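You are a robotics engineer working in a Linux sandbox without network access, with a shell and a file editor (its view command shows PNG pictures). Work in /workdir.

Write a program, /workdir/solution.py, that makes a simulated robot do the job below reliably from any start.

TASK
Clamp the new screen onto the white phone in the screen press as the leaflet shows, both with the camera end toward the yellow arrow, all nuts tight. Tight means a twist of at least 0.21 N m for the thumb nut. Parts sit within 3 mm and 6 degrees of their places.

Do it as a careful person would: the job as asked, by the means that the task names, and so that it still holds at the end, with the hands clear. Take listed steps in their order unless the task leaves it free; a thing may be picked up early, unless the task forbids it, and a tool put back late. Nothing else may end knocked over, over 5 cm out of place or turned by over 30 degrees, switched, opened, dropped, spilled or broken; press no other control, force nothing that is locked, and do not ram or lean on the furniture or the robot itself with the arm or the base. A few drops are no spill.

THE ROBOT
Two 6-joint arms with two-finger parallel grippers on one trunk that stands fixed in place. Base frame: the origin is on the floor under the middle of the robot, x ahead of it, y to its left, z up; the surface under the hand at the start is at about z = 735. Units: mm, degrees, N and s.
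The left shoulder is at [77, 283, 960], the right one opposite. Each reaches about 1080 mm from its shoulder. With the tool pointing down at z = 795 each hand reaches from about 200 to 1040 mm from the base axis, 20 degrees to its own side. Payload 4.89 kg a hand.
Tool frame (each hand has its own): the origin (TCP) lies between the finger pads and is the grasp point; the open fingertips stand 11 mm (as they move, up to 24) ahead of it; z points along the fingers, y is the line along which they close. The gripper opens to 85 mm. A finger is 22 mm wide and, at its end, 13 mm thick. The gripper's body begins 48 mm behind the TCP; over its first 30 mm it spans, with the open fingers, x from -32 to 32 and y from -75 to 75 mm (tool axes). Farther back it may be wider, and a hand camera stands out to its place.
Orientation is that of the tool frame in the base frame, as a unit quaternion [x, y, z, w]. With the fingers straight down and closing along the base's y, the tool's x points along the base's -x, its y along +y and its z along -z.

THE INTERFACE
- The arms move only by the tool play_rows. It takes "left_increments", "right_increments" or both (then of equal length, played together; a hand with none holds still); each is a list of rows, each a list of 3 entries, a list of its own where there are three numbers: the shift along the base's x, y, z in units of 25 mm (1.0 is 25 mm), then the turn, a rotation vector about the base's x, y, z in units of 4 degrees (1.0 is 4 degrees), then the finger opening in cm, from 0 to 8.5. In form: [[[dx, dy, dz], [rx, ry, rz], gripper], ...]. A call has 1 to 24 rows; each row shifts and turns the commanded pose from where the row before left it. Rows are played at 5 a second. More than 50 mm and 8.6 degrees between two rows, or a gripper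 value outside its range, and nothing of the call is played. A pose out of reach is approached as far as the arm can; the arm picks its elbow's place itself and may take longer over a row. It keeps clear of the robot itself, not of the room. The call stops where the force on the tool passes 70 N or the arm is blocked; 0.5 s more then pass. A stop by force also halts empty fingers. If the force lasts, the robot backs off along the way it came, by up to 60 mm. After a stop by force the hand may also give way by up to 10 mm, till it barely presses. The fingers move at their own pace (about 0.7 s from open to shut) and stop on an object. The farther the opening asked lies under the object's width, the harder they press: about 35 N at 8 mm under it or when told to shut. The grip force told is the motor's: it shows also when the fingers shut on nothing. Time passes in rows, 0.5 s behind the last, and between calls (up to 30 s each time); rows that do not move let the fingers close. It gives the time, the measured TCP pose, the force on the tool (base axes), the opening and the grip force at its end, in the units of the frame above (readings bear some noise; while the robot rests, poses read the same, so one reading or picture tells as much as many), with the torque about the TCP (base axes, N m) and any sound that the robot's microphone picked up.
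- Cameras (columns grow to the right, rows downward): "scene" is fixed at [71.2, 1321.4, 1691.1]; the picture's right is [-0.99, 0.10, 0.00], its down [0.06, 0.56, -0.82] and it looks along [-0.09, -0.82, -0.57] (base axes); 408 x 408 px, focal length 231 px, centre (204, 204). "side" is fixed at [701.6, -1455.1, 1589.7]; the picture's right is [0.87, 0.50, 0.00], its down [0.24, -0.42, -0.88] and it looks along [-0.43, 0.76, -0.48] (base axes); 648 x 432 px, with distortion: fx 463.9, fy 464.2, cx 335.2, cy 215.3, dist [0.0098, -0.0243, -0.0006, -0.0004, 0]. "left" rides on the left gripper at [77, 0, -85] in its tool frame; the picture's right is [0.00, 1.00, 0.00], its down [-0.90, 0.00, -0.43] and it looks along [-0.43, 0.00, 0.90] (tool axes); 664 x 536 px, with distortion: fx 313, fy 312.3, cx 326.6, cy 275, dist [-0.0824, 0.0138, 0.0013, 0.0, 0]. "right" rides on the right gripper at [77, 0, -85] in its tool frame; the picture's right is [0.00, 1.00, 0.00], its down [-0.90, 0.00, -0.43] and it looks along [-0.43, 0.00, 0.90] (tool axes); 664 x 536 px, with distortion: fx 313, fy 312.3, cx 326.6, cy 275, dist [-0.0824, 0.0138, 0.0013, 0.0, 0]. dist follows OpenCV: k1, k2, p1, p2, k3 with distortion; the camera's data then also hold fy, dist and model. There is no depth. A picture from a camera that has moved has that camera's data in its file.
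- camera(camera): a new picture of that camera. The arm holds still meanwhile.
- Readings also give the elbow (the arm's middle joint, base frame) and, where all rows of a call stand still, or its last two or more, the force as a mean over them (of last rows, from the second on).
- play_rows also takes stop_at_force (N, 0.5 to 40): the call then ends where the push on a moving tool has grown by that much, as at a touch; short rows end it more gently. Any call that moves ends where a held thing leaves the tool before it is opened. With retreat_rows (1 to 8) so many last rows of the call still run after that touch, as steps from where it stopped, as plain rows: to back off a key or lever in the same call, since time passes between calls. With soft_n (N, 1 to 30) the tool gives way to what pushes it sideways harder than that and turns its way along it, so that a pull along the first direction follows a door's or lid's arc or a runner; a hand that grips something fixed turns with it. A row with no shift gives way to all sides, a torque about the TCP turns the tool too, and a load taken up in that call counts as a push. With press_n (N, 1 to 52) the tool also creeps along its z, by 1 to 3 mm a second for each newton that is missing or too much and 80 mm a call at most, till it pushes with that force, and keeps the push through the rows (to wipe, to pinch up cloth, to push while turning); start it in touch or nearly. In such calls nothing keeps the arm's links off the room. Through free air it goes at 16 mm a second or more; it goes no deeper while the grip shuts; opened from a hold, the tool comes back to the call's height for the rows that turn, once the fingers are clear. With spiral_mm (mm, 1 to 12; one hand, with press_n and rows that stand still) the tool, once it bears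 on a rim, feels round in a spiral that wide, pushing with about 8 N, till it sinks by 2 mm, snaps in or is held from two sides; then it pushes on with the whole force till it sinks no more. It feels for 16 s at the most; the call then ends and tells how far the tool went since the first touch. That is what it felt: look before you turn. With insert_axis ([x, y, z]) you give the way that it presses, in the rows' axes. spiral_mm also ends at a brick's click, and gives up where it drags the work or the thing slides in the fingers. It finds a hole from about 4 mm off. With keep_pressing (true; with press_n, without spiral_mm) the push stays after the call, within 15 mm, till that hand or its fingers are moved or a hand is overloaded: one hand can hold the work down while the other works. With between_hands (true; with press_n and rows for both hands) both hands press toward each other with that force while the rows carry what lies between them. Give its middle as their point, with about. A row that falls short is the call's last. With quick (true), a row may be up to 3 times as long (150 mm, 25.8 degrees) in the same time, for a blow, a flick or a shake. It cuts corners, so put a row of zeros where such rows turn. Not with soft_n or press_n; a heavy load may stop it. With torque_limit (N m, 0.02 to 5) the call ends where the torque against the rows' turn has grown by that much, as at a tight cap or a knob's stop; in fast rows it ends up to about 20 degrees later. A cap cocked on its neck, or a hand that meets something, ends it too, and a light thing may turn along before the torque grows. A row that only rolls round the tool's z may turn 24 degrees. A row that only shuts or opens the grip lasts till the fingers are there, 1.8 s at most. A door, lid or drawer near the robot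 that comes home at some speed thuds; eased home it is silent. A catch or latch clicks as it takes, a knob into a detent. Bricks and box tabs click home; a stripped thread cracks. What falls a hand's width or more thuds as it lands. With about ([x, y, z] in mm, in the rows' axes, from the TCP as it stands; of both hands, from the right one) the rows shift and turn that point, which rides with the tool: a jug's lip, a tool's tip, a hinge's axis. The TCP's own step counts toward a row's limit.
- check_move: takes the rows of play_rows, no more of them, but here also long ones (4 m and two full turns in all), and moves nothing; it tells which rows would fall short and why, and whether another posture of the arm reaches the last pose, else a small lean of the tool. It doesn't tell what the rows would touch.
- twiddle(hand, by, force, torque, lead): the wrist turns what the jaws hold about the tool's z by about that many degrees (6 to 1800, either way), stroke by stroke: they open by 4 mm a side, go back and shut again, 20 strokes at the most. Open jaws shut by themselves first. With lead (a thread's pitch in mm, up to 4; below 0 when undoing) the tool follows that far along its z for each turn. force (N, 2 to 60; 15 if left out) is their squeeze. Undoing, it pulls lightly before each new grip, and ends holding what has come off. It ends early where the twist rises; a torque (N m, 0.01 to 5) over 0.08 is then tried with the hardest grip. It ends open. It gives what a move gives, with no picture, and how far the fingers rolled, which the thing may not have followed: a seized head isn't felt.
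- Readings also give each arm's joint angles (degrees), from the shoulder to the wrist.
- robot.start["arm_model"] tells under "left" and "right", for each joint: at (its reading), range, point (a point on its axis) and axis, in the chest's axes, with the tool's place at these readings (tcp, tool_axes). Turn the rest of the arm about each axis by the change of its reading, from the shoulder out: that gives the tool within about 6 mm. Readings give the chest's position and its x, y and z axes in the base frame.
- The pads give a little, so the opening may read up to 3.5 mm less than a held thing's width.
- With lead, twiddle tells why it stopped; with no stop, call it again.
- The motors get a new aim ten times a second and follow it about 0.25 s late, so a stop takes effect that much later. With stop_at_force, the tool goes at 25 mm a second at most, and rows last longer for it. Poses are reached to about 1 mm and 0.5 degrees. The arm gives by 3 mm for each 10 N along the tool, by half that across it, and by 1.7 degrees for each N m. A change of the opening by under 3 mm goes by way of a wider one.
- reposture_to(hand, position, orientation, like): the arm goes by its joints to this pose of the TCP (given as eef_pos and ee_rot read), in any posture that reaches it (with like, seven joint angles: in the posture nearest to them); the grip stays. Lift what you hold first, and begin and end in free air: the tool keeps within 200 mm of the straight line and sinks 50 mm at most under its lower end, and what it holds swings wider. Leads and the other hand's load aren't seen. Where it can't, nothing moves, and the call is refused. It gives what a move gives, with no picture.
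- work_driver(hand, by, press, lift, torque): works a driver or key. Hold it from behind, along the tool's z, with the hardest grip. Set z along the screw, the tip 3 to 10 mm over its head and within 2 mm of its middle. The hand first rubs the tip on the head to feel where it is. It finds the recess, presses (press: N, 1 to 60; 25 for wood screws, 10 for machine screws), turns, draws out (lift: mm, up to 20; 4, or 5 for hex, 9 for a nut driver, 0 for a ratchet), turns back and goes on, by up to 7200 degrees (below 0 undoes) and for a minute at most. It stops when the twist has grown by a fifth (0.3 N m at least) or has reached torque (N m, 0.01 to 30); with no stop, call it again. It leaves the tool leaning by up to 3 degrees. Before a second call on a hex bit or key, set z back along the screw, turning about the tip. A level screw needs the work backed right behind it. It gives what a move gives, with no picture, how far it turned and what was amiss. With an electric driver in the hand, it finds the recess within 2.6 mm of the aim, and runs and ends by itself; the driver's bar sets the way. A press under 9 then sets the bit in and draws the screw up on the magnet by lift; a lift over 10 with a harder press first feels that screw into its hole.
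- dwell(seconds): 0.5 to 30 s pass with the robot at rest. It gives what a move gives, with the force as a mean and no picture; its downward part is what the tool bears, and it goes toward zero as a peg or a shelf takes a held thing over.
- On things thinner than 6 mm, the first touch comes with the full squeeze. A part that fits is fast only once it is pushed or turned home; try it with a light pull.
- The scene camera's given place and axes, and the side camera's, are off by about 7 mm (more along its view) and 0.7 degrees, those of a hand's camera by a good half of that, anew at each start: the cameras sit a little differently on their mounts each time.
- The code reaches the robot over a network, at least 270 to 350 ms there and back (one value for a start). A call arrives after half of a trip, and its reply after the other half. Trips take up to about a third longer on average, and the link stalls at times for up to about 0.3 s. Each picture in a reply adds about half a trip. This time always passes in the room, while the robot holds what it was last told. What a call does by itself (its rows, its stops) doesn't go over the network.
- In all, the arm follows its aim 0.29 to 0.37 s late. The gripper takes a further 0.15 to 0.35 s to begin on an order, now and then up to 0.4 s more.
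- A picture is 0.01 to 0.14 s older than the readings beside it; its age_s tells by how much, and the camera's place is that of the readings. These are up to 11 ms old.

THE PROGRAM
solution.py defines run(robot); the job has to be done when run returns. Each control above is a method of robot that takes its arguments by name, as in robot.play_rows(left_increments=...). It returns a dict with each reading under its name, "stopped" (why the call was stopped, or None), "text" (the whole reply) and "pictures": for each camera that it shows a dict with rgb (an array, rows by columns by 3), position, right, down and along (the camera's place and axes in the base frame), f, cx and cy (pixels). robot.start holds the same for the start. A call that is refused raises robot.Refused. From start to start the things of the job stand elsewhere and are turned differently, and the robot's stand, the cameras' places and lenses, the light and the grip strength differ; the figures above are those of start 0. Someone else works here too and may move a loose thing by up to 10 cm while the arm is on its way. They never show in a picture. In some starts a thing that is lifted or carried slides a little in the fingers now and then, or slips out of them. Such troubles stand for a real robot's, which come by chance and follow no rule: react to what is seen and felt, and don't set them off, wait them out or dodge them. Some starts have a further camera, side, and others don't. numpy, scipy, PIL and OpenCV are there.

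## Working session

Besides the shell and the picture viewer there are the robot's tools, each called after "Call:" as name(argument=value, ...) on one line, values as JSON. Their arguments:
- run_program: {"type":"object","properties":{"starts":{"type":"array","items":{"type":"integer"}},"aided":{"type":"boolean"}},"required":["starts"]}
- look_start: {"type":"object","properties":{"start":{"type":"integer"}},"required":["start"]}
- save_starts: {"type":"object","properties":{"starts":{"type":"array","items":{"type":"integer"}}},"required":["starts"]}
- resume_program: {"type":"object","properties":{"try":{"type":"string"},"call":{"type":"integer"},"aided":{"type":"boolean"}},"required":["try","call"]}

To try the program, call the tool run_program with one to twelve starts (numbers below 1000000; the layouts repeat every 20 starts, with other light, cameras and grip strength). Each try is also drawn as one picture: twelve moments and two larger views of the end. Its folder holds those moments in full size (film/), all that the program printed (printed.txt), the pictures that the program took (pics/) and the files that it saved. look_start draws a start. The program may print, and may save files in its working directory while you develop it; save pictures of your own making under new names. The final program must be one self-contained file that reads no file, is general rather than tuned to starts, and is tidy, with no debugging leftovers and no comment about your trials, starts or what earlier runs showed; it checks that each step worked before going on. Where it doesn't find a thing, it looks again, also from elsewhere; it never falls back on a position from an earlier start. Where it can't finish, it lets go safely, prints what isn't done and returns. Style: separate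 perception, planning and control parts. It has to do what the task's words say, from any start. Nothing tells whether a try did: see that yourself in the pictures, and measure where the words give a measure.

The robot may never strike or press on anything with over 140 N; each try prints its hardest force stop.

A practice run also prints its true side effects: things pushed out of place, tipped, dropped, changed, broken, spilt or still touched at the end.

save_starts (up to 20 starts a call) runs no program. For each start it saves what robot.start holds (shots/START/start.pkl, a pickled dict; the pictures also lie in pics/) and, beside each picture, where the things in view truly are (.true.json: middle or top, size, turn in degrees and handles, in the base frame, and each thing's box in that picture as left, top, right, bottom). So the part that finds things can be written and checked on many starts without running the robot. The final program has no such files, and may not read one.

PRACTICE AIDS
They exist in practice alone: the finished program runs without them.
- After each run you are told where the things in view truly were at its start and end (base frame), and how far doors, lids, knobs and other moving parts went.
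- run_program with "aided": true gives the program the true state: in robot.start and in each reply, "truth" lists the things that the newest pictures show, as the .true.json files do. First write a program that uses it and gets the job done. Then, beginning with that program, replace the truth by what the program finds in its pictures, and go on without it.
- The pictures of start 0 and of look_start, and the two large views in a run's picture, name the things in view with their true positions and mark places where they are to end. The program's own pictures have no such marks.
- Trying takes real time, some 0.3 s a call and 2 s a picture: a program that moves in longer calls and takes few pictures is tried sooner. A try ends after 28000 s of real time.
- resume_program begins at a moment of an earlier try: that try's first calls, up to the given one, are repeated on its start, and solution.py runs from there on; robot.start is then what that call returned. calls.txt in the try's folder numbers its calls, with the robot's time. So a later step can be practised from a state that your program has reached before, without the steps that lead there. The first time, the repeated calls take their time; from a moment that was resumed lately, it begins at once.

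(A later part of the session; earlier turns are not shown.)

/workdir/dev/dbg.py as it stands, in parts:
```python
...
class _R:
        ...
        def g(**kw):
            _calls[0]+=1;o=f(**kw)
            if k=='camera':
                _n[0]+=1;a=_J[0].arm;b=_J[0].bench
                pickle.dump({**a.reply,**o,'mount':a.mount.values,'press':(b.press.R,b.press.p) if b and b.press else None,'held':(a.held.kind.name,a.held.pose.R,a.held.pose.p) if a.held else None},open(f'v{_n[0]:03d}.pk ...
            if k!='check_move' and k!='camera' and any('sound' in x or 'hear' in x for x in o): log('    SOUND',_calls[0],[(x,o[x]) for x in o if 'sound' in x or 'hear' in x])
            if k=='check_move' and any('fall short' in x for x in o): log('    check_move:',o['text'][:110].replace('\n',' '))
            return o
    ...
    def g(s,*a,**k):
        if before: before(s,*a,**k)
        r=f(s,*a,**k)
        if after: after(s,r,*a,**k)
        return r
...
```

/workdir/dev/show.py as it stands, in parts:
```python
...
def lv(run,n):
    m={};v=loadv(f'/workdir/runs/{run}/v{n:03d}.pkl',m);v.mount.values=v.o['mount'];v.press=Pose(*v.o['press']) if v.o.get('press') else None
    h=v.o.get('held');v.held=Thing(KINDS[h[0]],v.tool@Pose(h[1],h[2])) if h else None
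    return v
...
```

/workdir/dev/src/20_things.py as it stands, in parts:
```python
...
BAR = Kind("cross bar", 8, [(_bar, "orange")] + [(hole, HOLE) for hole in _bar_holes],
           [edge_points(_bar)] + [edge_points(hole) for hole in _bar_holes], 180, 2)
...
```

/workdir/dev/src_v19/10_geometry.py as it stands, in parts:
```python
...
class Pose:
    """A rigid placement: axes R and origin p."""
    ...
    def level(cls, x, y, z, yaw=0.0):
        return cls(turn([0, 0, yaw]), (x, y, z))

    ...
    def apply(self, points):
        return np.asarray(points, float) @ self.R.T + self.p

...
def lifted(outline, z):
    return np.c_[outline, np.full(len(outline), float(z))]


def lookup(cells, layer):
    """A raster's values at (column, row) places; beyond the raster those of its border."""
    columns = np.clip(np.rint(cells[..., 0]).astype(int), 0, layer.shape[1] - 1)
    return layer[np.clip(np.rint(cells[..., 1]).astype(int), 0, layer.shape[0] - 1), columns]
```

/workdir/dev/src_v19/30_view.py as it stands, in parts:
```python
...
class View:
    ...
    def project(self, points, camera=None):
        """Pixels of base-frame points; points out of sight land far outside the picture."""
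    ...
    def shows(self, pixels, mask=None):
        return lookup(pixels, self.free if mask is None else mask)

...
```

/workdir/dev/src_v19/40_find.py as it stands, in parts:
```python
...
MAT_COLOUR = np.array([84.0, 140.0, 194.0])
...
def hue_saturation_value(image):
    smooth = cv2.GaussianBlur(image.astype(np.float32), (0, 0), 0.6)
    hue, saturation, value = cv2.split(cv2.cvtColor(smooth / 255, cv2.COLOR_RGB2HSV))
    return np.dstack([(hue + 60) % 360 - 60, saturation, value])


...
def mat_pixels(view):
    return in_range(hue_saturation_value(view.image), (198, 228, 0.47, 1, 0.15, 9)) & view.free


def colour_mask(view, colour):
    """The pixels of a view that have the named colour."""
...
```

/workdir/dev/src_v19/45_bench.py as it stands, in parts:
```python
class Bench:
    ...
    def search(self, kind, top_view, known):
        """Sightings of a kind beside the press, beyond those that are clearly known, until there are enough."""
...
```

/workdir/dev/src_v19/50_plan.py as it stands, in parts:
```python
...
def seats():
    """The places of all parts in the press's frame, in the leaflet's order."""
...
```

```bash
cd /workdir; for s in 134 142; do echo "--- $s"; awk '/== tighten/{f=1} f' runs/023_start$s/log.txt | grep -E "twiddle|seat|Grasp|down dz" | python3 -c "
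import sys,re
for l in sys.stdin:
    if 'seat' in l: print(); print(l.strip()[:60],end=' | ')
    elif 'Grasp' in l and 'hover' not in l: print(re.search(r'y\S+',l)[0],re.search(r' h\S+',l)[0],re.search(r'depth\S+',l)[0],end=' | ')
    elif 'down dz' in l: print(re.search(r'dz=\[[^]]*\]',l)[0],end=' | ')
    elif 'twiddle' in l: print(re.search(r'rolled: \S+',l)[0],re.search(r'strokes: \d+',l)[0],'rose' in l,end=' ; ')
"; echo; done; grep -h "picked" runs/023_start134/log.txt runs/023_start142/log.txt runs/023_start132/log.txt| grep -o "w=.*g=[0-9.]*" | tr '\n' ';' | cut -c1-1200
```

```text
--- 134

seat pic67 q1.00 (0.0,0.1,0.6) y-5.4 t0.2 | y-2.6  h-75 depth13.5 | dz=[-0.42 -0.25 -0.27] | rolled: 732.0', strokes: 7 False ; rolled: 18.0', strokes: 2 True ; 
seat pic68 q1.00 (0.1,-0.0,0.3) y10.0 t0.2 | y12.8  h-59 depth13.5 | dz=[-0.35 -0.54 -0.44] | rolled: 613.0', strokes: 8 True ; 
seat pic69 q1.00 (0.2,0.0,0.2) y-5.2 t0.1 | y-2.3  h-74 depth13.5 | dz=[-0.74  0.28  0.39] | rolled: 583.0', strokes: 6 False ; rolled: 61.0', strokes: 3 True ; 
seat pic70 q1.00 (0.1,0.1,0.5) y6.4 t0.2 | y9.5  h-63 depth13.5 | dz=[0.02 0.72 0.07] | rolled: 741.0', strokes: 7 True ; 
seat pic71 q1.00 (0.2,0.1,-2.1) y7.3 t0.2 | y10.2  h-62 depth13.5 | dz=[-0.45  0.9   0.39] | rolled: 145.0', strokes: 5 True ; 
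seat pic72 q1.00 (-0.1,0.0,-2.3) y0.7 t0.2 | y3.7  h-68 depth13.5 | dz=[ 0.1  -0.2   0.51] | rolled: 18.0', strokes: 2 True ; 
seat pic73 q1.00 (0.2,0.1,-2.2) y-10.5 t0.1 | y-7.7  h-80 depth13.5 | dz=[ 0.33 -0.2   0.33] | rolled: 8.0', strokes: 2 True ; 
seat pic74 q1.00 (0.1,0.1,-2.3) y9.0 t0.2 | y12.0  h-60 depth13.5 | dz=[-0.15  0.25 -0.05] | rolled: 7.0', strokes: 2 True ; 
seat pic75 q0.97 (0.2,0.1,-2.2) y6.1 t0.2 | y9.0  h-63 depth13.5 | dz=[ 0.25 -0.61 -0.22] | rolled: 165.0', strokes: 4 True ; 
seat pic76 q1.00 (-0.0,-0.0,-1.9) y1.0 t0.2 | y3.8  h-68 depth13.5 | dz=[0.37 0.66 0.92] | rolled: 18.0', strokes: 2 True ; 
seat pic77 q1.00 (0.1,0.1,-2.0) y-10.8 t0.1 | y-8.0  h-80 depth13.5 | dz=[-0.63  0.28 -0.31] | rolled: 8.0', strokes: 2 True ; 
seat pic78 q1.00 (0.1,0.1,-2.4) y0.7 t0.2 | y3.6  h-68 depth13.5 | dz=[-0.77 -0.48  0.04] | rolled: 7.0', strokes: 2 True ; 
seat pic79 q1.00 (0.2,0.1,-2.2) y6.5 t0.1 | y9.3  h-63 depth13.5 | dz=[-0.14  0.75  0.02] | rolled: 172.0', strokes: 4 True ; 
seat pic80 q1.00 (-0.0,-0.1,-1.8) y0.9 t0.2 | y3.8  h-68 depth13.5 | dz=[-0.01  0.29  0.42] | rolled: 18.0', strokes: 2 True ; 
seat pic81 q1.00 (0.2,0.1,-2.4) y-10.6 t0.1 | y-7.8  h-80 depth13.5 | dz=[ 0.79 -0.2   0.3 ] | rolled: 7.0', strokes: 2 True ; 
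seat pic82 q1.00 (0.0,0.1,-2.4) y-6.2 t0.2 | y-3.2  h-75 depth13.5 | dz=[-0.41 -0.38  0.43] | rolled: 7.0', strokes: 2 True ; 
seat pic83 q1.00 (0.3,0.2,-2.4) y6.0 t0.2 | y8.9  h-63 depth13.5 | dz=[-0.22 -0.19  0.17] | rolled: 154.0', strokes: 5 True ; 
seat pic84 q1.00 (-0.0,0.0,-2.1) y1.0 t0.1 | y3.9  h-68 depth13.5 | dz=[0.23 1.22 0.03] | rolled: 18.0', strokes: 2 True ; 
seat pic85 q1.00 (0.2,0.1,-2.2) y-10.6 t0.1 | y-7.8  h-80 depth13.5 | dz=[-0.37  0.32  0.42] | rolled: 8.0', strokes: 2 True ; 
seat pic86 q0.94 (0.0,0.1,-2.3) y23.4 t0.3 | y26.2  h-46 depth13.5 | dz=[-0.75 -0.18  0.06] | rolled: 205.0', strokes: 4 True ; 
--- 142

seat pic75 q0.94 (0.1,0.1,0.2) y-3.4 t0.3 | y-1.7  h-74 depth13.5 | dz=[0.2  0.63 0.41] | rolled: 964.0', strokes: 9 True ; 
seat pic76 q1.00 (0.1,0.1,0.3) y-5.1 t0.2 | y-3.4  h-75 depth13.5 | dz=[-0.67 -0.51  0.22] | rolled: 698.0', strokes: 7 True ; 
seat pic77 q1.00 (0.2,0.1,0.5) y10.0 t0.2 | y11.7  h-60 depth13.5 | dz=[ 0.09 -0.24 -0.39] | rolled: 640.0', strokes: 6 False ; rolled: 278.0', strokes: 5 True ; 
seat pic78 q0.94 (0.2,0.1,1.1) y7.4 t0.3 | y9.1  h-63 depth13.5 | dz=[ 0.69 -0.87  0.41] | rolled: 961.0', strokes: 8 True ; 
seat pic79 q0.94 (0.2,0.1,-2.1) y-6.6 t0.3 | y-4.9  h-77 depth13.5 | dz=[-0.28  1.1  -0.34] | rolled: 291.0', strokes: 8 True ; 
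seat pic80 q1.00 (0.1,0.1,-1.8) y17.0 t0.3 | y18.7  h-53 depth13.5 | dz=[-0.2   0.77 -0.06] | rolled: 19.0', strokes: 2 True ; 
seat pic81 q1.00 (0.2,0.1,-1.8) y18.7 t0.3 | y20.4  h-52 depth13.5 | dz=[-0.36 -0.38 -0.31] | rolled: 41.0', strokes: 2 True ; 
seat pic82 q0.94 (0.1,0.1,-2.1) y1.7 t0.3 | y3.4  h-69 depth13.5 | dz=[ 0.59 -0.1  -0.6 ] | rolled: 312.0', strokes: 7 True ; 
seat pic83 q0.94 (0.2,0.2,-2.4) y21.1 t0.3 | y22.8  h-49 depth13.5 | dz=[0.71 0.09 0.72] | rolled: 40.0', strokes: 2 True ; 
seat pic84 q1.00 (0.1,0.1,-2.1) y9.7 t0.1 | y11.4  h-61 depth13.5 | dz=[-0.77 -0.07  0.35] | rolled: 18.0', strokes: 2 True ; 
seat pic85 q1.00 (0.2,0.1,-1.9) y18.4 t0.3 | y20.1  h-52 depth13.5 | dz=[ 0.3  -0.21  0.74] | rolled: 861.0', strokes: 8 False ; rolled: 182.0', strokes: 5 True ; 
seat pic86 q0.94 (0.2,0.1,-2.5) y9.6 t0.3 | y11.4  h-61 depth13.5 | dz=[-0.59 -0.1   0.37] | rolled: 19.0', strokes: 2 True ; 
seat pic87 q1.00 (0.2,0.2,-2.4) y21.4 t0.4 | y23.1  h-85 depth13.5 | dz=[ 0.71  0.35 -0.27] | rolled: 101.0', strokes: 4 True ; 
seat pic88 q1.00 (0.0,0.1,-1.7) y16.7 t0.3 | y18.4  h-54 depth13.5 | dz=[-0.04 -0.27  0.2 ] | rolled: 19.0', strokes: 2 True ; 
seat pic89 q1.00 (0.2,0.1,-1.9) y18.5 t0.3 | y20.1  h-52 depth13.5 | dz=[ 0.63 -0.49  0.08] | rolled: 599.0', strokes: 8 True ; 
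seat pic90 q0.94 (0.1,0.1,-2.5) y9.1 t0.3 | y10.8  h-61 depth13.5 | dz=[-0.82  0.25  0.16] | rolled: 18.0', strokes: 2 True ; 
seat pic91 q0.97 (0.2,0.1,-2.3) y21.0 t0.3 | y22.6  h-49 depth13.5 | dz=[-0.25  0.17 -0.39] | rolled: 41.0', strokes: 2 True ; 
seat pic92 q1.00 (0.1,0.1,-1.7) y16.1 t0.3 | y17.8  h-54 depth13.5 | dz=[-0.47 -0.18  0.32] | rolled: 19.0', strokes: 2 True ; 
seat pic93 q1.00 (0.2,0.1,-2.0) y18.6 t0.3 | y20.2  h-52 depth13.5 | dz=[-0.25  0.28  0.12] | rolled: 40.0', strokes: 2 True ; 
seat pic94 q0.97 (0.1,0.1,-2.5) y8.3 t0.2 | y9.9  h-62 depth13.5 | dz=[-0.26  0.22 -0.5 ] | rolled: 255.0', strokes: 5 True ; 
w=58.1 g=21.4;w=58.0 g=17.7;w=57.9 g=21.4;w=58.3 g=17.3;w=58.0 g=18.5;w=19.9 g=18.5;w=19.9 g=17.4;w=18.6 g=17.8;w=18.6 g=15.8;w=18.7 g=18.3;w=19.0 g=16.6;w=27.6 g=19.3;w=27.9 g=21.9;w=27.5 g=20.5;w=26.1 g=17.5;w=58.1 g=20.3;w=57.9 g=17.3;w=58.2 g=16.6;w=57.9 g=20.6;w=57.9 g=20.8;w=57.8 g=16.7;w=58.0 g=17.2;w=19.9 g=17.6;w=19.9 g=16.5;w=18.6 g=16.4;w=18.4 g=15.4;w=18.6 g=16.1;w=18.2 g=15.0;w=27.2 g=19.5;w=27.8 g=19.7;w=25.7 g=20.3;w=27.5 g=19.8;w=57.9 g=16.7;w=58.0 g=16.6;w=58.0 g=20.9;w=57.8 g=20.6;w=57.9 g=20.8;w=58.0 g=20.3;w=57.9 g=17.0;w=19.7 g=17.0;w=20.0 g=16.0;w=18.4 g=16.0;w=17.8 g=15.3;w=19.0 g=17.2;w=19.0 g=16.7;w=25.7 g=16.5;w=28.1 g=20.7;w=27.6 g=18.5;w=25.9 g=16.7;
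```

```bash
cd /workdir; awk '/== fit_part cross bar/{f=1} f' runs/023_start143/log.txt | cut -c1-420 | head -75
```

```text
== fit_part cross bar #178 t=349.1
  hover pic38 cross bar (323.2,242.9,745.0) y134.9 t1.6 h135 tilt0 Grasp c2.2
    glance pic38 n=9
  Grasp cross bar (323.2,242.5,745.0) y134.9 t1.6 q1.00 h135 [ 0.    0.   16.81] tilt0 open32 depth7.5 cost0.6
    settle n=5 [ 0.26 -0.01  0.26]
  [down dz=[-0.02  0.04  0.54]] #191 t=374.9 (323.2,242.5,761.3) y-44.8 t0.2 F[-0.1 -1.  -0.4] w=31.5 g=0.0  
  [picked] #193 t=378.8 (322.2,241.4,771.7) y-44.8 t0.2 F[-0.6 -0.2 -0.3] w=20.0 g=30.9  
  aim pic39 held [-0.71 -0.05 15.96] d[ 0.74 -0.05  0.2 ][-1.13 -0.01 -0.15] q[0.98, 0.94] dpress [-0.28 -0.18  0.  ]
  [pushed [ 0.79 -0.52 -0.8 ]] #198 t=389.9 (418.9,14.7,802.4) y-93.0 t0.0 F[-0.8 -1.8  7.4] w=20.0 g=30.8  
!! SETBACK #201 pic40 q[0.98, 0.94, 0.95, 1.0] the cross bar is not seen in its place
  [TAKE STOCK] #201 t=394.8 (418.2,15.5,858.7) y-93.0 t0.1 F[-0.3 -0.5 -0.8] w=28.6 g=0.1  
  silhouette cross bar (-14.9,144.9,-5.3) y3.2 t1.1 down=False q0.60 -> (375.2,163.4,744.6) y-0.1 t0.2 down=False q0.66
  silhouette cross bar (35.5,-0.9,26.3) y-90.8 t22.5 down=True q0.13 -> None
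  survey right pic47 press (382.5,17.9,751.0) y-3.0 t0.0 mount [ 2.28  0.77 -4.78 -0.42 -0.02  0.03] unexpl 0
      thumb  (367.2,-165.0,751.0) y11.6 t1.6 q1.00; thumb  (388.1,-92.1,751.0) y-7.4 t1.9 q0.99; thumb  (310.0,-203.6,751.0) y2.2 t1.8 q0.99; buffer (367.6,124.7,749.0) y0.0 t0.3 q0.97; buffer (509.5,56.4,749.1) y0.1 t0.2 q0.97; buffer (515.4,-154.1,749.1) y0.0 t0.5 q0.95; buffer (318.6,-143.3,749.0) y0.0 t0.6 q0.94; thumb  (427.0,-236.9,751.0) y-8.3 t1.0 q0.88; cross  (375.2,163.4,744.6) y-0.1 t0.2 q0.66
  hover pic48 cross bar (375.2,163.4,744.6) y-0.1 t0.2 h-0 tilt0 Grasp c5.0
    glance pic48 n=8
  silhouette cross bar (38.4,-0.7,35.3) y90.0 t32.0 down=False q0.21 -> None
  survey right pic55 press (382.4,17.7,751.0) y-3.0 t0.0 mount [ 2.28  0.77 -4.78 -0.42 -0.02  0.03] unexpl 0
      thumb  (388.0,-92.3,751.0) y-7.3 t1.8 q0.99; thumb  (367.1,-165.1,751.0) y11.6 t1.6 q0.99; thumb  (310.0,-203.8,751.0) y2.2 t1.8 q0.97; buffer (509.6,56.3,749.0) y0.1 t0.2 q0.96; buffer (515.5,-154.1,749.1) y0.0 t0.5 q0.96; buffer (367.6,124.7,749.0) y0.0 t0.3 q0.95; buffer (318.5,-143.4,749.0) y0.0 t0.6 q0.95; thumb  (427.1,-237.0,751.0) y-8.5 t1.0 q0.85; cross  (375.1,163.4,745.0) y-0.1 t0.2 q0.80
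  hover pic56 cross bar (375.1,163.4,745.0) y-0.1 t0.2 h-0 tilt0 Grasp c2.6
    glance pic56 n=9
  Grasp cross bar (374.8,163.2,745.0) y-0.2 t0.2 q0.71 h-0 [12.   -0.   16.81] tilt0 open32 depth7.5 cost3.9
  [down dz=[-0.59  0.06 -0.45]] #259 t=511.0 (387.4,163.2,762.3) y179.8 t0.3 F[0.3 0.1 0.1] w=31.9 g=0.0  
  [picked] #261 t=514.6 (386.1,163.2,772.0) y179.8 t0.3 F[ 0.4  0.4 -0.4] w=20.1 g=28.7  
  aim pic57 held [12.55 -0.06 16.86] d[ 0.11 -0.06  0.44][ 0.1   0.49 -0.22] q[0.96, 0.97] dpress [ 0.41  0.19 -0.  ]
  [  touch10 left 10.4] #267 t=527.5 (419.6,28.4,811.8) y-92.9 t0.2 F[ 0.2 -0.5  1.5] w=20.1 g=29.8 stopped in row 5 (right hand): the force on the tool changed 
  [pushed [ 0.38 -0.17  7.88]] #267 t=527.5 (419.6,28.4,811.8) y-92.9 t0.2 F[ 0.2 -0.5  1.5] w=20.1 g=29.8 stopped in row 5 (right hand): the force on the tool changed 
  aim pic58 held [12.5  -0.08 17.  ] d[ 0.05 -0.03 -0.14][ 0.29 -0.05  0.05] q[0.94, 0.96] dpress [-0.43  0.16 -0.  ]
    settle n=4 [ 0.2  -0.15 -0.61]
  [  touch10 left 10.2] #276 t=544.1 (418.9,29.2,811.8) y-92.9 t0.4 F[-0.7  0.1  2. ] w=20.1 g=29.2 stopped in row 5 (right hand): the force on the tool changed 
  [pushed [0.1  0.55 7.69]] #276 t=544.1 (418.9,29.2,811.8) y-92.9 t0.4 F[-0.7  0.1  2. ] w=20.1 g=29.2 stopped in row 5 (right hand): the force on the tool changed 
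  aim pic59 held [12.42 -0.08 16.98] d[0.08 0.   0.02][-0.22  0.17  0.09] q[0.94, 0.95] dpress [ 0.29 -0.    0.  ]
    settle n=6 [ 0.3  -0.26 -0.05]
  [  touch10 left 10.2] #287 t=563.5 (419.0,29.5,811.8) y-92.9 t0.0 F[-0.3 -0.3  2. ] w=20.1 g=28.4 stopped in row 5 (right hand): the force on the tool changed 
  [pushed [-0.1   0.94  7.75]] #287 t=563.5 (419.0,29.5,811.8) y-92.9 t0.0 F[-0.3 -0.3  2. ] w=20.1 g=28.4 stopped in row 5 (right hand): the force on the tool changed 
  aim pic60 held [12.47 -0.07 16.99] d[-0.05  0.01 -0.01][-0.25 -0.07 -0.05] q[0.94, 0.98] dpress [-0.35 -0.04  0.  ]
  [  touch10 left 10.3] #293 t=575.9 (419.0,29.0,811.8) y-92.9 t0.3 F[0.1 0.3 1.7] w=20.1 g=28.8 stopped in row 6 (right hand): the force on the tool changed 
  [pushed [0.26 0.42 7.76]] #293 t=575.9 (419.0,29.0,811.8) y-92.9 t0.3 F[0.1 0.3 1.7] w=20.1 g=28.8 stopped in row 6 (right hand): the force on the tool changed 
!! SETBACK #294 pic60 q[0.94, 0.95, 0.94, 0.98] the cross bar does not go into its place
  [TAKE STOCK] #294 t=578.1 (418.8,28.5,839.9) y-92.9 t0.3 F[ 0.  -0.4 -0.9] w=20.1 g=29.0  
  [  touch4 left 4.1] #300 t=594.2 (454.2,116.8,762.3) y-179.7 t0.6 F[-0.3  0.4  0.8] w=20.1 g=28.5 stopped in row 3 (right hand): the force on the tool changed 
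  set aside (441.9,116.8,745.2) y0.2 t0.3
  silhouette cross bar (54.5,101.5,-5.8) y-177.4 t1.2 down=False q0.53 -> None
  survey right pic67 press (382.5,17.8,751.0) y-3.0 t0.0 mount [ 2.28  0.77 -4.78 -0.42 -0.02  0.03] unexpl 2378
      thumb  (367.3,-164.8,751.0) y11.5 t1.6 q0.98; buffer (509.6,56.3,749.0) y0.1 t0.2 q0.98; thumb  (388.1,-92.1,751.0) y-7.3 t1.8 q0.97; thumb  (310.2,-203.6,751.0) y2.2 t1.8 q0.97; buffer (515.6,-153.9,749.0) y0.0 t0.5 q0.96; buffer (318.8,-143.2,749.0) y0.0 t0.6 q0.95; buffer (367.7,124.7,749.0) y0.0 t0.3 q0.95; thumb  (427.1,-236.8,751.0) y-8.6 t1.0 q0.71
  silhouette cross bar (54.2,101.5,-5.2) y3.6 t0.8 down=False q0.51 -> None
  survey right pic74 press (382.4,18.0,751.0) y-3.0 t0.0 mount [ 2.28  0.77 -4.78 -0.42 -0.02  0.03] unexpl 2389
      thumb  (388.1,-92.0,751.0) y-7.4 t1.8 q0.98; buffer (509.5,56.5,749.0) y0.1 t0.2 q0.97; buffer (367.5,124.9,749.0) y0.0 t0.3 q0.97; buffer (515.4,-153.9,749.0) y0.0 t0.5 q0.96; thumb  (367.1,-165.0,751.0) y11.6 t1.6 q0.94; buffer (318.4,-143.2,749.0) y0.0 t0.6 q0.94; thumb  (309.8,-203.6,751.0) y2.2 t1.8 q0.92; thumb  (427.0,-237.1,751.0) y-8.3 t1.2 q0.88
!! SETBACK #344 pic74 q[0.64, 0.42, 0.97, 0.99] it is not to be found within reach
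  [TAKE STOCK] #344 t=673.0 (377.5,-14.9,905.8) y-100.1 t19.9 F[0.  0.3 1. ] w=85.0 g=0.0  
  silhouette cross bar (54.6,100.6,-5.0) y2.9 t8.6 down=False q0.56 -> None
  survey right pic81 press (382.5,17.8,751.0) y-3.0 t0.0 mount [ 2.28  0.77 -4.78 -0.42 -0.02  0.03] unexpl 2477
      thumb  (388.2,-92.1,751.0) y-7.4 t1.8 q0.99; thumb  (367.2,-165.1,751.0) y11.5 t1.6 q0.99; thumb  (310.0,-203.7,751.0) y2.2 t1.8 q0.98; buffer (509.6,56.3,749.0) y0.1 t0.2 q0.96; buffer (515.5,-154.3,749.0) y0.0 t0.5 q0.95; buffer (318.6,-143.4,749.0) y0.0 t0.6 q0.95; buffer (367.7,124.8,749.0) y0.0 t0.3 q0.93; thumb  (427.1,-237.1,751.0) y-8.5 t1.2 q0.84
== fit_part cross bar #365 t=712.6
  silhouette cross bar (55.4,101.4,-4.7) y3.3 t1.6 down=False q0.52 -> None
  survey right pic88 press (382.5,17.8,751.0) y-3.0 t0.0 mount [ 2.28  0.77 -4.78 -0.42 -0.02  0.03] unexpl 2376
      thumb  (388.2,-92.2,751.0) y-7.4 t1.8 q0.99; thumb  (310.1,-203.6,751.0) y2.3 t1.8 q0.98; thumb  (367.3,-165.1,751.0) y11.4 t1.6 q0.97; buffer (509.6,56.4,749.1) y0.1 t0.2 q0.97; buffer (515.6,-154.0,749.1) y0.0 t0.5 q0.96; buffer (367.7,124.7,749.0) y0.0 t0.3 q0.95; buffer (318.7,-143.2,749.0) y0.0 t0.6 q0.95; thumb  (427.1,-237.0,751.0) y-8.3 t1.7 q0.71
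!! SETBACK #386 pic88 q[0.25, 0.22, 0.28, 1.0] it is not to be found within reach
  [TAKE STOCK] #386 t=752.2 (377.1,-14.8,905.6) y-99.9 t19.9 F[-0.6  0.6  0.1] w=85.0 g=0.1  
  silhouette cross bar (55.8,101.2,-4.1) y-176.2 t2.1 down=False q0.49 -> None
  survey right pic95 press (382.5,17.9,751.0) y-3.0 t0.0 mount [ 2.28  0.77 -4.78 -0.42 -0.02  0.03] unexpl 2373
      thumb  (367.2,-165.0,751.0) y11.6 t1.6 q1.00; thumb  (388.0,-92.1,751.0) y-7.5 t1.8 q0.99; thumb  (309.9,-203.7,751.0) y2.2 t1.8 q0.99; buffer (509.5,56.4,749.1) y0.1 t0.2 q0.97; buffer (367.6,124.7,749.0) y0.0 t0.3 q0.97; buffer (515.3,-154.1,749.0) y0.0 t0.5 q0.96; buffer (318.6,-143.2,749.0) y0.0 t0.6 q0.94; thumb  (426.9,-237.1,751.0) y-8.3 t1.6 q0.85
  silhouette cross bar (55.7,100.3,-3.6) y-176.2 t16.5 down=False q0.48 -> None
  survey right pic102 press (382.5,17.8,751.0) y-3.0 t0.0 mount [ 2.28  0.77 -4.78 -0.42 -0.02  0.03] unexpl 2373
      thumb  (367.1,-165.0,751.0) y11.6 t1.6 q1.00; thumb  (309.9,-203.7,751.0) y2.1 t1.8 q0.99; thumb  (388.2,-92.1,751.0) y-7.5 t1.8 q0.98; buffer (509.5,56.2,749.1) y0.1 t0.2 q0.97; buffer (367.6,124.5,749.0) y0.0 t0.3 q0.96; buffer (515.5,-154.1,749.0) y0.0 t0.5 q0.96; buffer (318.6,-143.3,749.0) y0.0 t0.6 q0.95; thumb  (427.0,-236.9,751.0) y-8.4 t1.6 q0.87
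!! SETBACK #428 pic102 q[0.52, 0.44, 0.33, 0.98] it is not to be found within reach
  [TAKE STOCK] #428 t=832.7 (376.9,-15.5,905.1) y-100.1 t19.9 F[-0.2  0.8  1.1] w=85.0 g=0.2  
  silhouette cross bar (54.5,101.1,-4.8) y3.5 t2.4 down=False q0.53 -> None
  survey right pic109 press (382.4,17.8,751.0) y-3.0 t0.0 mount [ 2.28  0.77 -4.78 -0.42 -0.02  0.03] unexpl 2418
      thumb  (309.9,-203.7,751.0) y2.3 t1.8 q0.99; thumb  (367.1,-164.9,751.0) y11.5 t1.6 q0.99; buffer (509.5,56.4,749.0) y0.1 t0.2 q0.97; buffer (515.5,-154.0,749.0) y0.0 t0.5 q0.96; buffer (318.5,-143.3,749.0) y0.0 t0.6 q0.95; thumb  (388.0,-92.1,751.0) y-7.5 t1.8 q0.95; buffer (367.5,124.7,749.0) y0.0 t0.3 q0.93; thumb  (426.9,-237.1,751.0) y-8.8 t1.2 q0.73
  silhouette cross bar (54.1,100.9,-4.9) y-177.0 t6.4 down=False q0.49 -> None
  survey right pic116 press (382.5,17.8,751.0) y-3.0 t0.0 mount [ 2.28  0.77 -4.78 -0.42 -0.02  0.03] unexpl 2367
      thumb  (367.3,-165.0,751.0) y11.6 t1.6 q1.00; thumb  (388.1,-92.1,751.0) y-7.5 t1.8 q0.99; buffer (509.6,56.3,749.1) y0.1 t0.2 q0.97; thumb  (310.1,-203.6,751.0) y2.3 t1.8 q0.97; buffer (367.6,124.7,749.0) y0.0 t0.3 q0.96; buffer (515.4,-154.1,749.1) y0.0 t0.5 q0.96; buffer (318.6,-143.3,749.0) y0.0 t0.6 q0.95; thumb  (427.1,-237.0,751.0) y-9.1 t1.1 q0.88
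!! SETBACK #470 pic116 q[0.37, 0.25, 0.97, 1.0] it is not to be found within reach
```

View /workdir/runs/023_start143/film.png

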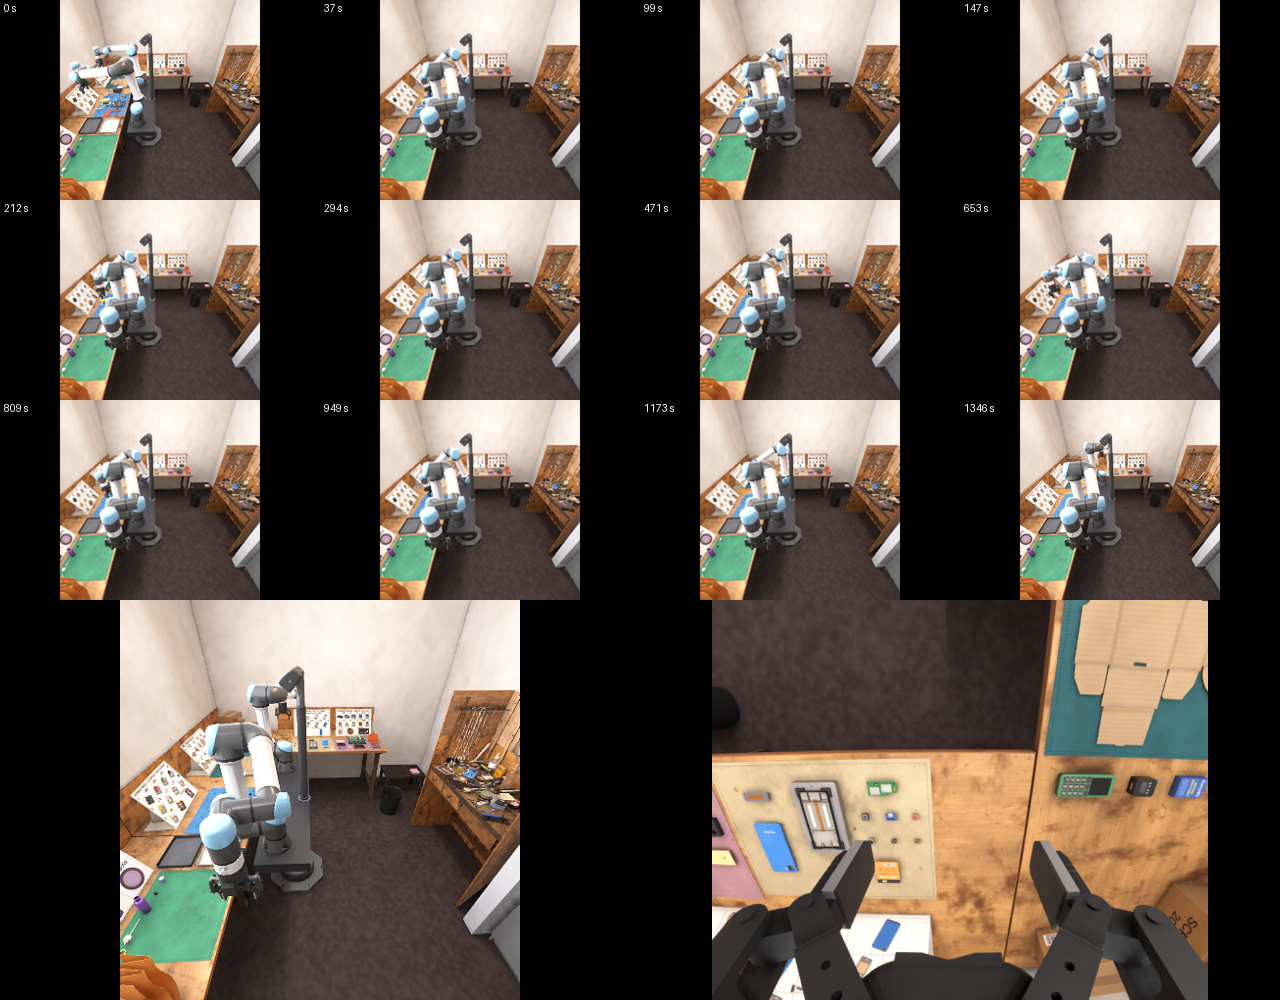

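```bash
cd /workdir/dev; cat show.py; cat t24.py | head -60; python show.py 023_143:40,62,63,66
```

```text
from devlib import *
KINDS={k.name:k for k in PARTS}
def lv(run,n):
    m={};v=loadv(f'/workdir/runs/{run}/v{n:03d}.pkl',m);v.mount.values=v.o['mount'];v.press=Pose(*v.o['press']) if v.o.get('press') else None
    h=v.o.get('held');v.held=Thing(KINDS[h[0]],v.tool@Pose(h[1],h[2])) if h else None
    return v
if __name__=='__main__':
    ims=[]
    for a in sys.argv[1:]:
        r,ns=a.split(':');r=glob.glob(f'/workdir/runs/{r.replace("_","_start")}')[0].split('/')[-1]
        for n in ns.split(','):
            im=draw(lv(r,int(n)),mask=False);cv2.putText(im,f'{r} {n}',(5,525),0,.7,(0,255,255),2);ims.append(im)
    im=grid(ims,min(3,len(ims)));k=min(1,1400/im.shape[1]);cv2.imwrite('/tmp/a.png',cv2.resize(im,None,fx=k,fy=k,interpolation=cv2.INTER_AREA))
from show import *
class FakeRobot:
    def __init__(s,n): s.start=pickle.load(open(f'/workdir/shots/{n%20}/start.pkl','rb'))
    def check_move(s,**k): return {}
def bench_from(run,ns,mounted=0):
    V=[lv(run,n) for n in ns]
    if ns[0]==1:
        w=lv(run,8)
        for v in V:v.mount.values=w.mount.values;v.press=w.press
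    b=Bench(find_mat(V[:4],737));b.press=V[-1].press;b.mounted=seats()[:mounted]
    b.measure_press(V);b.measure_mat(V);b.update(V);return b,V
def things(b):
    for t in b.loose: print('  ',t.kind.name,ps(t.pose),f'q{t.quality:.2f}')
def gs(g): return f'{g.thing.kind.name} h{g.pose.heading:.0f} o{g.held().pose.p[0]:.0f} tilt{g.pose.tilt:.0f} r{g.held().pose.tilt:.0f} g{(g.opening-g.thing.kind.width)/2:.1f} d{g.depth:.1f} c{g.cost:.1f}'
if __name__=='__main__':
    b,V=bench_from('012_start111',range(16,23),2)
    v=lv('012_start111',23);b.update([v]);things(b)
    for t in b.loose:
        if t.kind in (PAD,SCREEN):
            print(t.kind.name,[c.kind.name for c in b.covers(t)])
            for g in sorted(grasps_of(t,b),key=lambda g:g.cost)[:6]:print(gs(g))
    print([t.kind.name for t in obstacles_to(SCREEN,b)])
```

View /tmp/a.png

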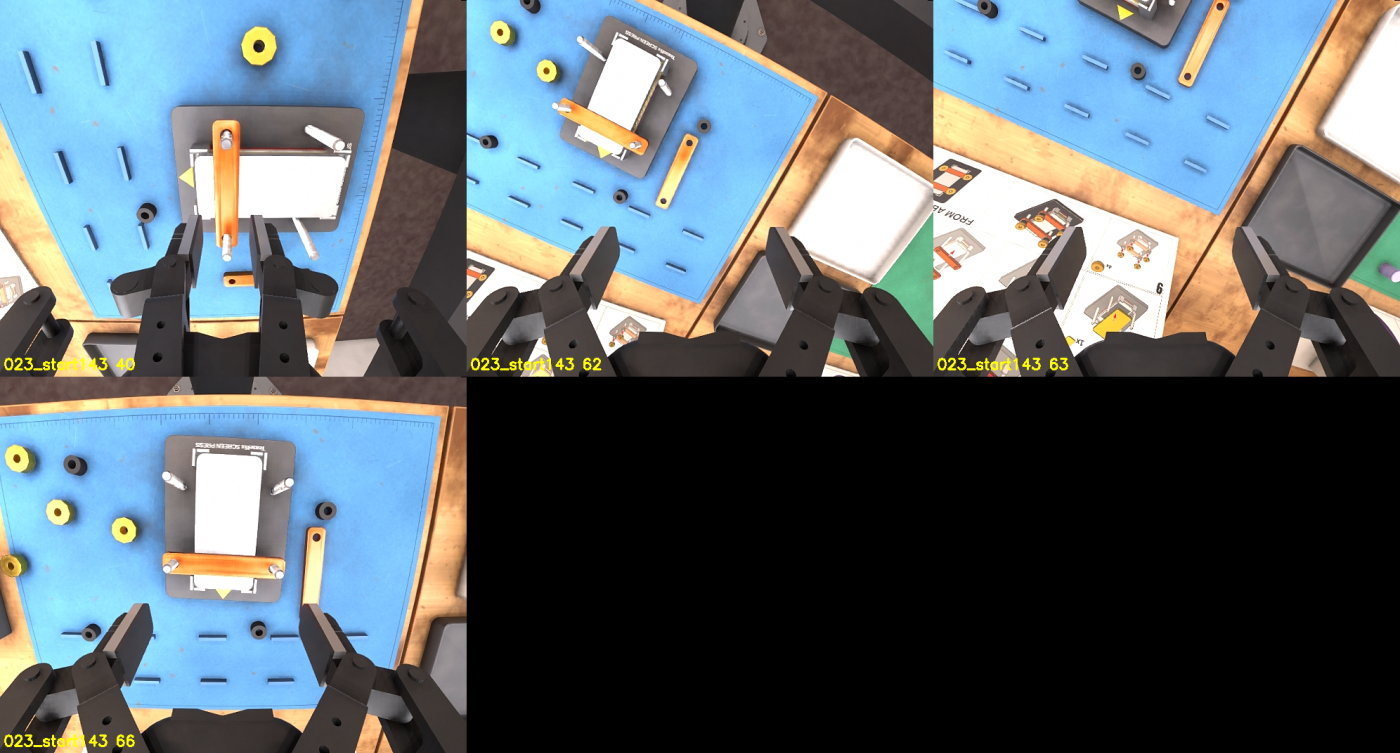

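```bash
cd /workdir/dev; cat devlib.py | head -50; cat > t50.py <<'E'
from t24 import *
def chan(view):
    mat = mat_pixels(view); gain = MAT_COLOUR / np.median(view.image[mat], axis=0)
    return hue_saturation_value(view.image * gain),gain
for n,poses in [(40,'seat'),(62,'both'),(63,'both'),(66,'both'),(48,'mat0')]:
    v=lv('023_start143',n);ch,g=chan(v)
    P=[]
    if poses in('seat','both'):P.append(v.press@seats()[5].pose)
    if poses=='both':P.append(Pose.level(442,117,745,0))
    if poses=='mat0':P.append(Pose.level(375,163,745,0))
    for p in P:
        for pts,col,w in BAR.patches:
            px=v.project(p.apply(lifted(pts,0)));px=px[v.shows(px)]
            if len(px)<5: continue
            c=lookup(px,ch);m=lookup(px,colour_mask(v,col))
            print(n,g.round(2),col,w,len(px),'share %.2f'%m.mean(),'H',np.percentile(c[:,0],[5,50,95]).round(),'S',np.percentile(c[:,1],[5,50,95]).round(2),'V',np.percentile(c[:,2],[5,50,95]).round(2))
            if w>0 and (~m).sum()>3: print('     rejected',c[~m][:6].round(2).tolist(), lookup(px,v.image)[~m][:4].tolist())
E
python t50.py
```

```text
import glob,pickle,json,sys,time
for _f in sorted(glob.glob('/workdir/dev/src/[1-9]*.py')): exec(compile(open(_f).read(),_f,'exec'))
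np.set_printoptions(precision=2,suppress=True,linewidth=170)
def loadv(f,mounts):
    o=pickle.load(open(f,'rb'));h=list(o['pictures'])[0];p=o['pictures'][h]
    tool=Pose(Rotation.from_quat(o[h+'_ee_rot']).as_matrix(),o[h+'_eef_pos'])
    if h not in mounts: mounts[h]=Mount(p,tool)
    v=View(p,tool,o[h+'_grip_width'],mounts[h]);v.o=o;v.name=f.split('/')[-1];return v
def ps(p): return f"({p.p[0]:.1f},{p.p[1]:.1f},{p.p[2]:.1f}) yaw {p.yaw:.1f} tilt {p.tilt:.1f}"
def draw(v,items=(),k=1,crop=None,mask=True):
    im=np.clip(v.image[:,:,::-1],0,255).astype(np.uint8).copy()
    im=cv2.resize(im,None,fx=k,fy=k,interpolation=cv2.INTER_CUBIC)
    if mask:
        cs,_=cv2.findContours(cv2.resize(v.free.astype(np.uint8),None,fx=k,fy=k,interpolation=cv2.INTER_NEAREST),cv2.RETR_LIST,cv2.CHAIN_APPROX_NONE);cv2.drawContours(im,cs,-1,(255,0,255),1)
    for kind,pose in items:
        for a in v.project(pose.apply(kind.edges[:,:3])): cv2.circle(im,tuple(np.round((a+.5)*k-.5).astype(int)),1,(0,255,0),-1)
    if crop: im=im[int(crop[1]*k):int(crop[3]*k),int(crop[0]*k):int(crop[2]*k)]
    return im
def grid(L,n):
    L=list(L)
    while len(L)%n:L.append(np.zeros_like(L[0]))
    return np.vstack([np.hstack(L[i:i+n]) for i in range(0,len(L),n)])
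NAMES={'screen press base':PRESS,'red rubber bed':BED,'white phone body':PHONE,'new screen':SCREEN,'yellow rubber pad':PAD,'pressure plate':PLATE,'cross bar':BAR,'rubber buffer':BUFFER,'thumb nut':NUT}
def truth_pose(t):
    k=NAMES[t['name']];c=t['centre']
    return k,Pose.level(c[0],c[1],751 if k is PRESS else c[2]+k.height/2,t['yaw']+90)
def loadrun(d,cal=True):
    m={};V=[loadv(f,m) for f in sorted(glob.glob(d+'/v*.pkl'))];T=[]
    for v in V:
        for t in v.o['truth']:
            if t['name'] in NAMES and not any(u['name']==t['name'] and np.linalg.norm(np.subtract(u['centre'],t['centre']))<5 for u in T):T.append(t)
    T=[truth_pose(t) for t in T];press=[p for k,p in T if k is PRESS][0]
    if cal:press=fit_pose(PRESS,press,V[4:7],(20,20,10,.01,.01,10),(14,10)+WIDE,mount=V[0].mount).pose
    return V,T,press
RUNS=sorted(glob.glob('/workdir/runs/00[89]_*'))
40 [0.75 0.8  0.83] orange 1.0 60 share 0.48 H [24. 36. 51.] S [0.37 0.61 0.78] V [0.72 0.75 0.75]
     rejected [[50.470001220703125, 0.38999998569488525, 0.75], [49.31999969482422, 0.4099999964237213, 0.75], [36.11000061035156, 0.6100000143051147, 0.75], [37.060001373291016, 0.5799999833106995, 0.7400000095367432], [48.7599983215332, 0.3700000047683716, 0.75], [39.27000045776367, 0.5699999928474426, 0.75]] [[255.0, 223.0, 141.0], [255.0, 221.0, 137.0], [254.0, 179.0, 89.0], [255.0, 188.0, 101.0]]
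40 [0.75 0.8  0.83] orange -1.0 29 share 0.00 H [ -8. 198. 228.] S [0.01 0.07 0.1 ] V [0.56 0.75 0.83]
40 [0.75 0.8  0.83] orange -0.4 50 share 0.00 H [103. 207. 248.] S [0.04 0.1  0.55] V [0.26 0.83 0.83]
62 [0.67 0.71 0.76] orange 1.0 60 share 0.12 H [31. 43. 59.] S [0.12 0.54 0.72] V [0.64 0.66 0.67]
     rejected [[42.36000061035156, 0.5199999809265137, 0.6700000166893005], [50.529998779296875, 0.46000000834465027, 0.6600000262260437], [50.2400016784668, 0.46000000834465027, 0.6700000166893005], [41.060001373291016, 0.5899999737739563, 0.6600000262260437], [40.22999954223633, 0.6200000047683716, 0.6499999761581421], [37.75, 0.6499999761581421, 0.6700000166893005]] [[255.0, 201.0, 104.0], [253.0, 219.0, 119.0], [255.0, 221.0, 122.0], [254.0, 193.0, 90.0]]
62 [0.67 0.71 0.76] orange -1.0 29 share 0.00 H [-41. 211. 238.] S [0.03 0.09 0.13] V [0.49 0.54 0.76]
62 [0.67 0.71 0.76] orange -0.4 60 share 0.00 H [208. 212. 236.] S [0.08 0.13 0.57] V [0.31 0.74 0.76]
62 [0.67 0.71 0.76] orange 1.0 60 share 0.12 H [32. 50. 76.] S [0.24 0.41 0.73] V [0.66 0.66 0.71]
     rejected [[74.54000091552734, 0.23999999463558197, 0.7099999785423279], [63.33000183105469, 0.33000001311302185, 0.6800000071525574], [64.02999877929688, 0.33000001311302185, 0.6800000071525574], [75.88999938964844, 0.25, 0.7099999785423279], [74.77999877929688, 0.27000001072883606, 0.7099999785423279], [75.94000244140625, 0.25, 0.7099999785423279]] [[255.0, 254.0, 178.0], [255.0, 242.0, 151.0], [255.0, 244.0, 153.0], [255.0, 255.0, 178.0]]
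62 [0.67 0.71 0.76] orange -1.0 29 share 0.00 H [-32. 241. 289.] S [0.23 0.3  0.45] V [0.18 0.24 0.32]
62 [0.67 0.71 0.76] orange -0.4 60 share 0.00 H [208. 214. 217.] S [0.53 0.55 0.56] V [0.53 0.67 0.76]
63 [0.68 0.72 0.76] orange 1.0 55 share 0.07 H [32. 43. 54.] S [0.27 0.41 0.61] V [0.65 0.67 0.68]
     rejected [[40.45000076293945, 0.4099999964237213, 0.6600000262260437], [54.279998779296875, 0.25999999046325684, 0.6800000071525574], [55.02000045776367, 0.25999999046325684, 0.6800000071525574], [46.029998779296875, 0.36000001430511475, 0.6800000071525574], [44.779998779296875, 0.4099999964237213, 0.6800000071525574], [41.68000030517578, 0.46000000834465027, 0.6700000166893005]] [[250.0, 202.0, 126.0], [255.0, 234.0, 168.0], [254.0, 233.0, 167.0], [255.0, 220.0, 146.0]]
63 [0.68 0.72 0.76] orange -1.0 29 share 0.00 H [-54. 248. 284.] S [0.25 0.32 0.78] V [0.2  0.23 0.27]
63 [0.68 0.72 0.76] orange -0.4 52 share 0.00 H [212. 213. 216.] S [0.53 0.55 0.57] V [0.55 0.65 0.73]
66 [0.67 0.72 0.76] orange 1.0 60 share 0.42 H [ 27.  35. 222.] S [0.09 0.61 0.74] V [0.65 0.67 0.67]
     rejected [[34.439998626708984, 0.6100000143051147, 0.6700000166893005], [43.06999969482422, 0.44999998807907104, 0.6700000166893005], [41.33000183105469, 0.49000000953674316, 0.6700000166893005], [69.44999694824219, 0.25, 0.699999988079071], [41.459999084472656, 0.47999998927116394, 0.6600000262260437], [40.5, 0.5, 0.6700000166893005]] [[255.0, 175.0, 86.0], [255.0, 209.0, 125.0], [255.0, 201.0, 114.0], [255.0, 251.0, 181.0]]
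66 [0.67 0.72 0.76] orange -1.0 29 share 0.00 H [-16. 209. 273.] S [0.02 0.05 0.11] V [0.51 0.57 0.74]
66 [0.67 0.72 0.76] orange -0.4 60 share 0.00 H [207. 212. 234.] S [0.09 0.12 0.58] V [0.37 0.66 0.76]
66 [0.67 0.72 0.76] orange 1.0 51 share 0.08 H [33. 77. 84.] S [0.16 0.21 0.58] V [0.65 0.71 0.72]
     rejected [[81.12000274658203, 0.14000000059604645, 0.699999988079071], [84.13999938964844, 0.17000000178813934, 0.7200000286102295], [84.20999908447266, 0.17000000178813934, 0.7200000286102295], [84.55000305175781, 0.17000000178813934, 0.7200000286102295], [81.05000305175781, 0.1899999976158142, 0.7200000286102295], [239.1999969482422, 0.14000000059604645, 0.2199999988079071]] [[255.0, 251.0, 200.0], [255.0, 255.0, 200.0], [255.0, 255.0, 200.0], [255.0, 255.0, 200.0]]
66 [0.67 0.72 0.76] orange -1.0 14 share 0.00 H [-43.  11. 272.] S [0.28 0.32 0.74] V [0.2  0.23 0.25]
66 [0.67 0.72 0.76] orange -0.4 48 share 0.00 H [212. 213. 226.] S [0.35 0.54 0.57] V [0.42 0.59 0.74]
48 [0.72 0.77 0.78] orange 1.0 60 share 0.30 H [23. 39. 67.] S [0.37 0.65 0.8 ] V [0.71 0.72 0.75]
     rejected [[56.5, 0.4300000071525574, 0.7200000286102295], [56.810001373291016, 0.4300000071525574, 0.7200000286102295], [55.7400016784668, 0.4399999976158142, 0.7200000286102295], [67.20999908447266, 0.3700000047683716, 0.75], [61.939998626708984, 0.4000000059604645, 0.7200000286102295], [65.30999755859375, 0.3799999952316284, 0.7400000095367432]] [[255.0, 233.0, 133.0], [255.0, 234.0, 134.0], [255.0, 232.0, 132.0], [255.0, 251.0, 155.0]]
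48 [0.72 0.77 0.78] orange -1.0 29 share 0.00 H [-32. 215. 292.] S [0.26 0.5  0.88] V [0.21 0.24 0.27]
48 [0.72 0.77 0.78] orange -0.4 60 share 0.00 H [210. 211. 213.] S [0.53 0.55 0.57] V [0.59 0.66 0.75]
```

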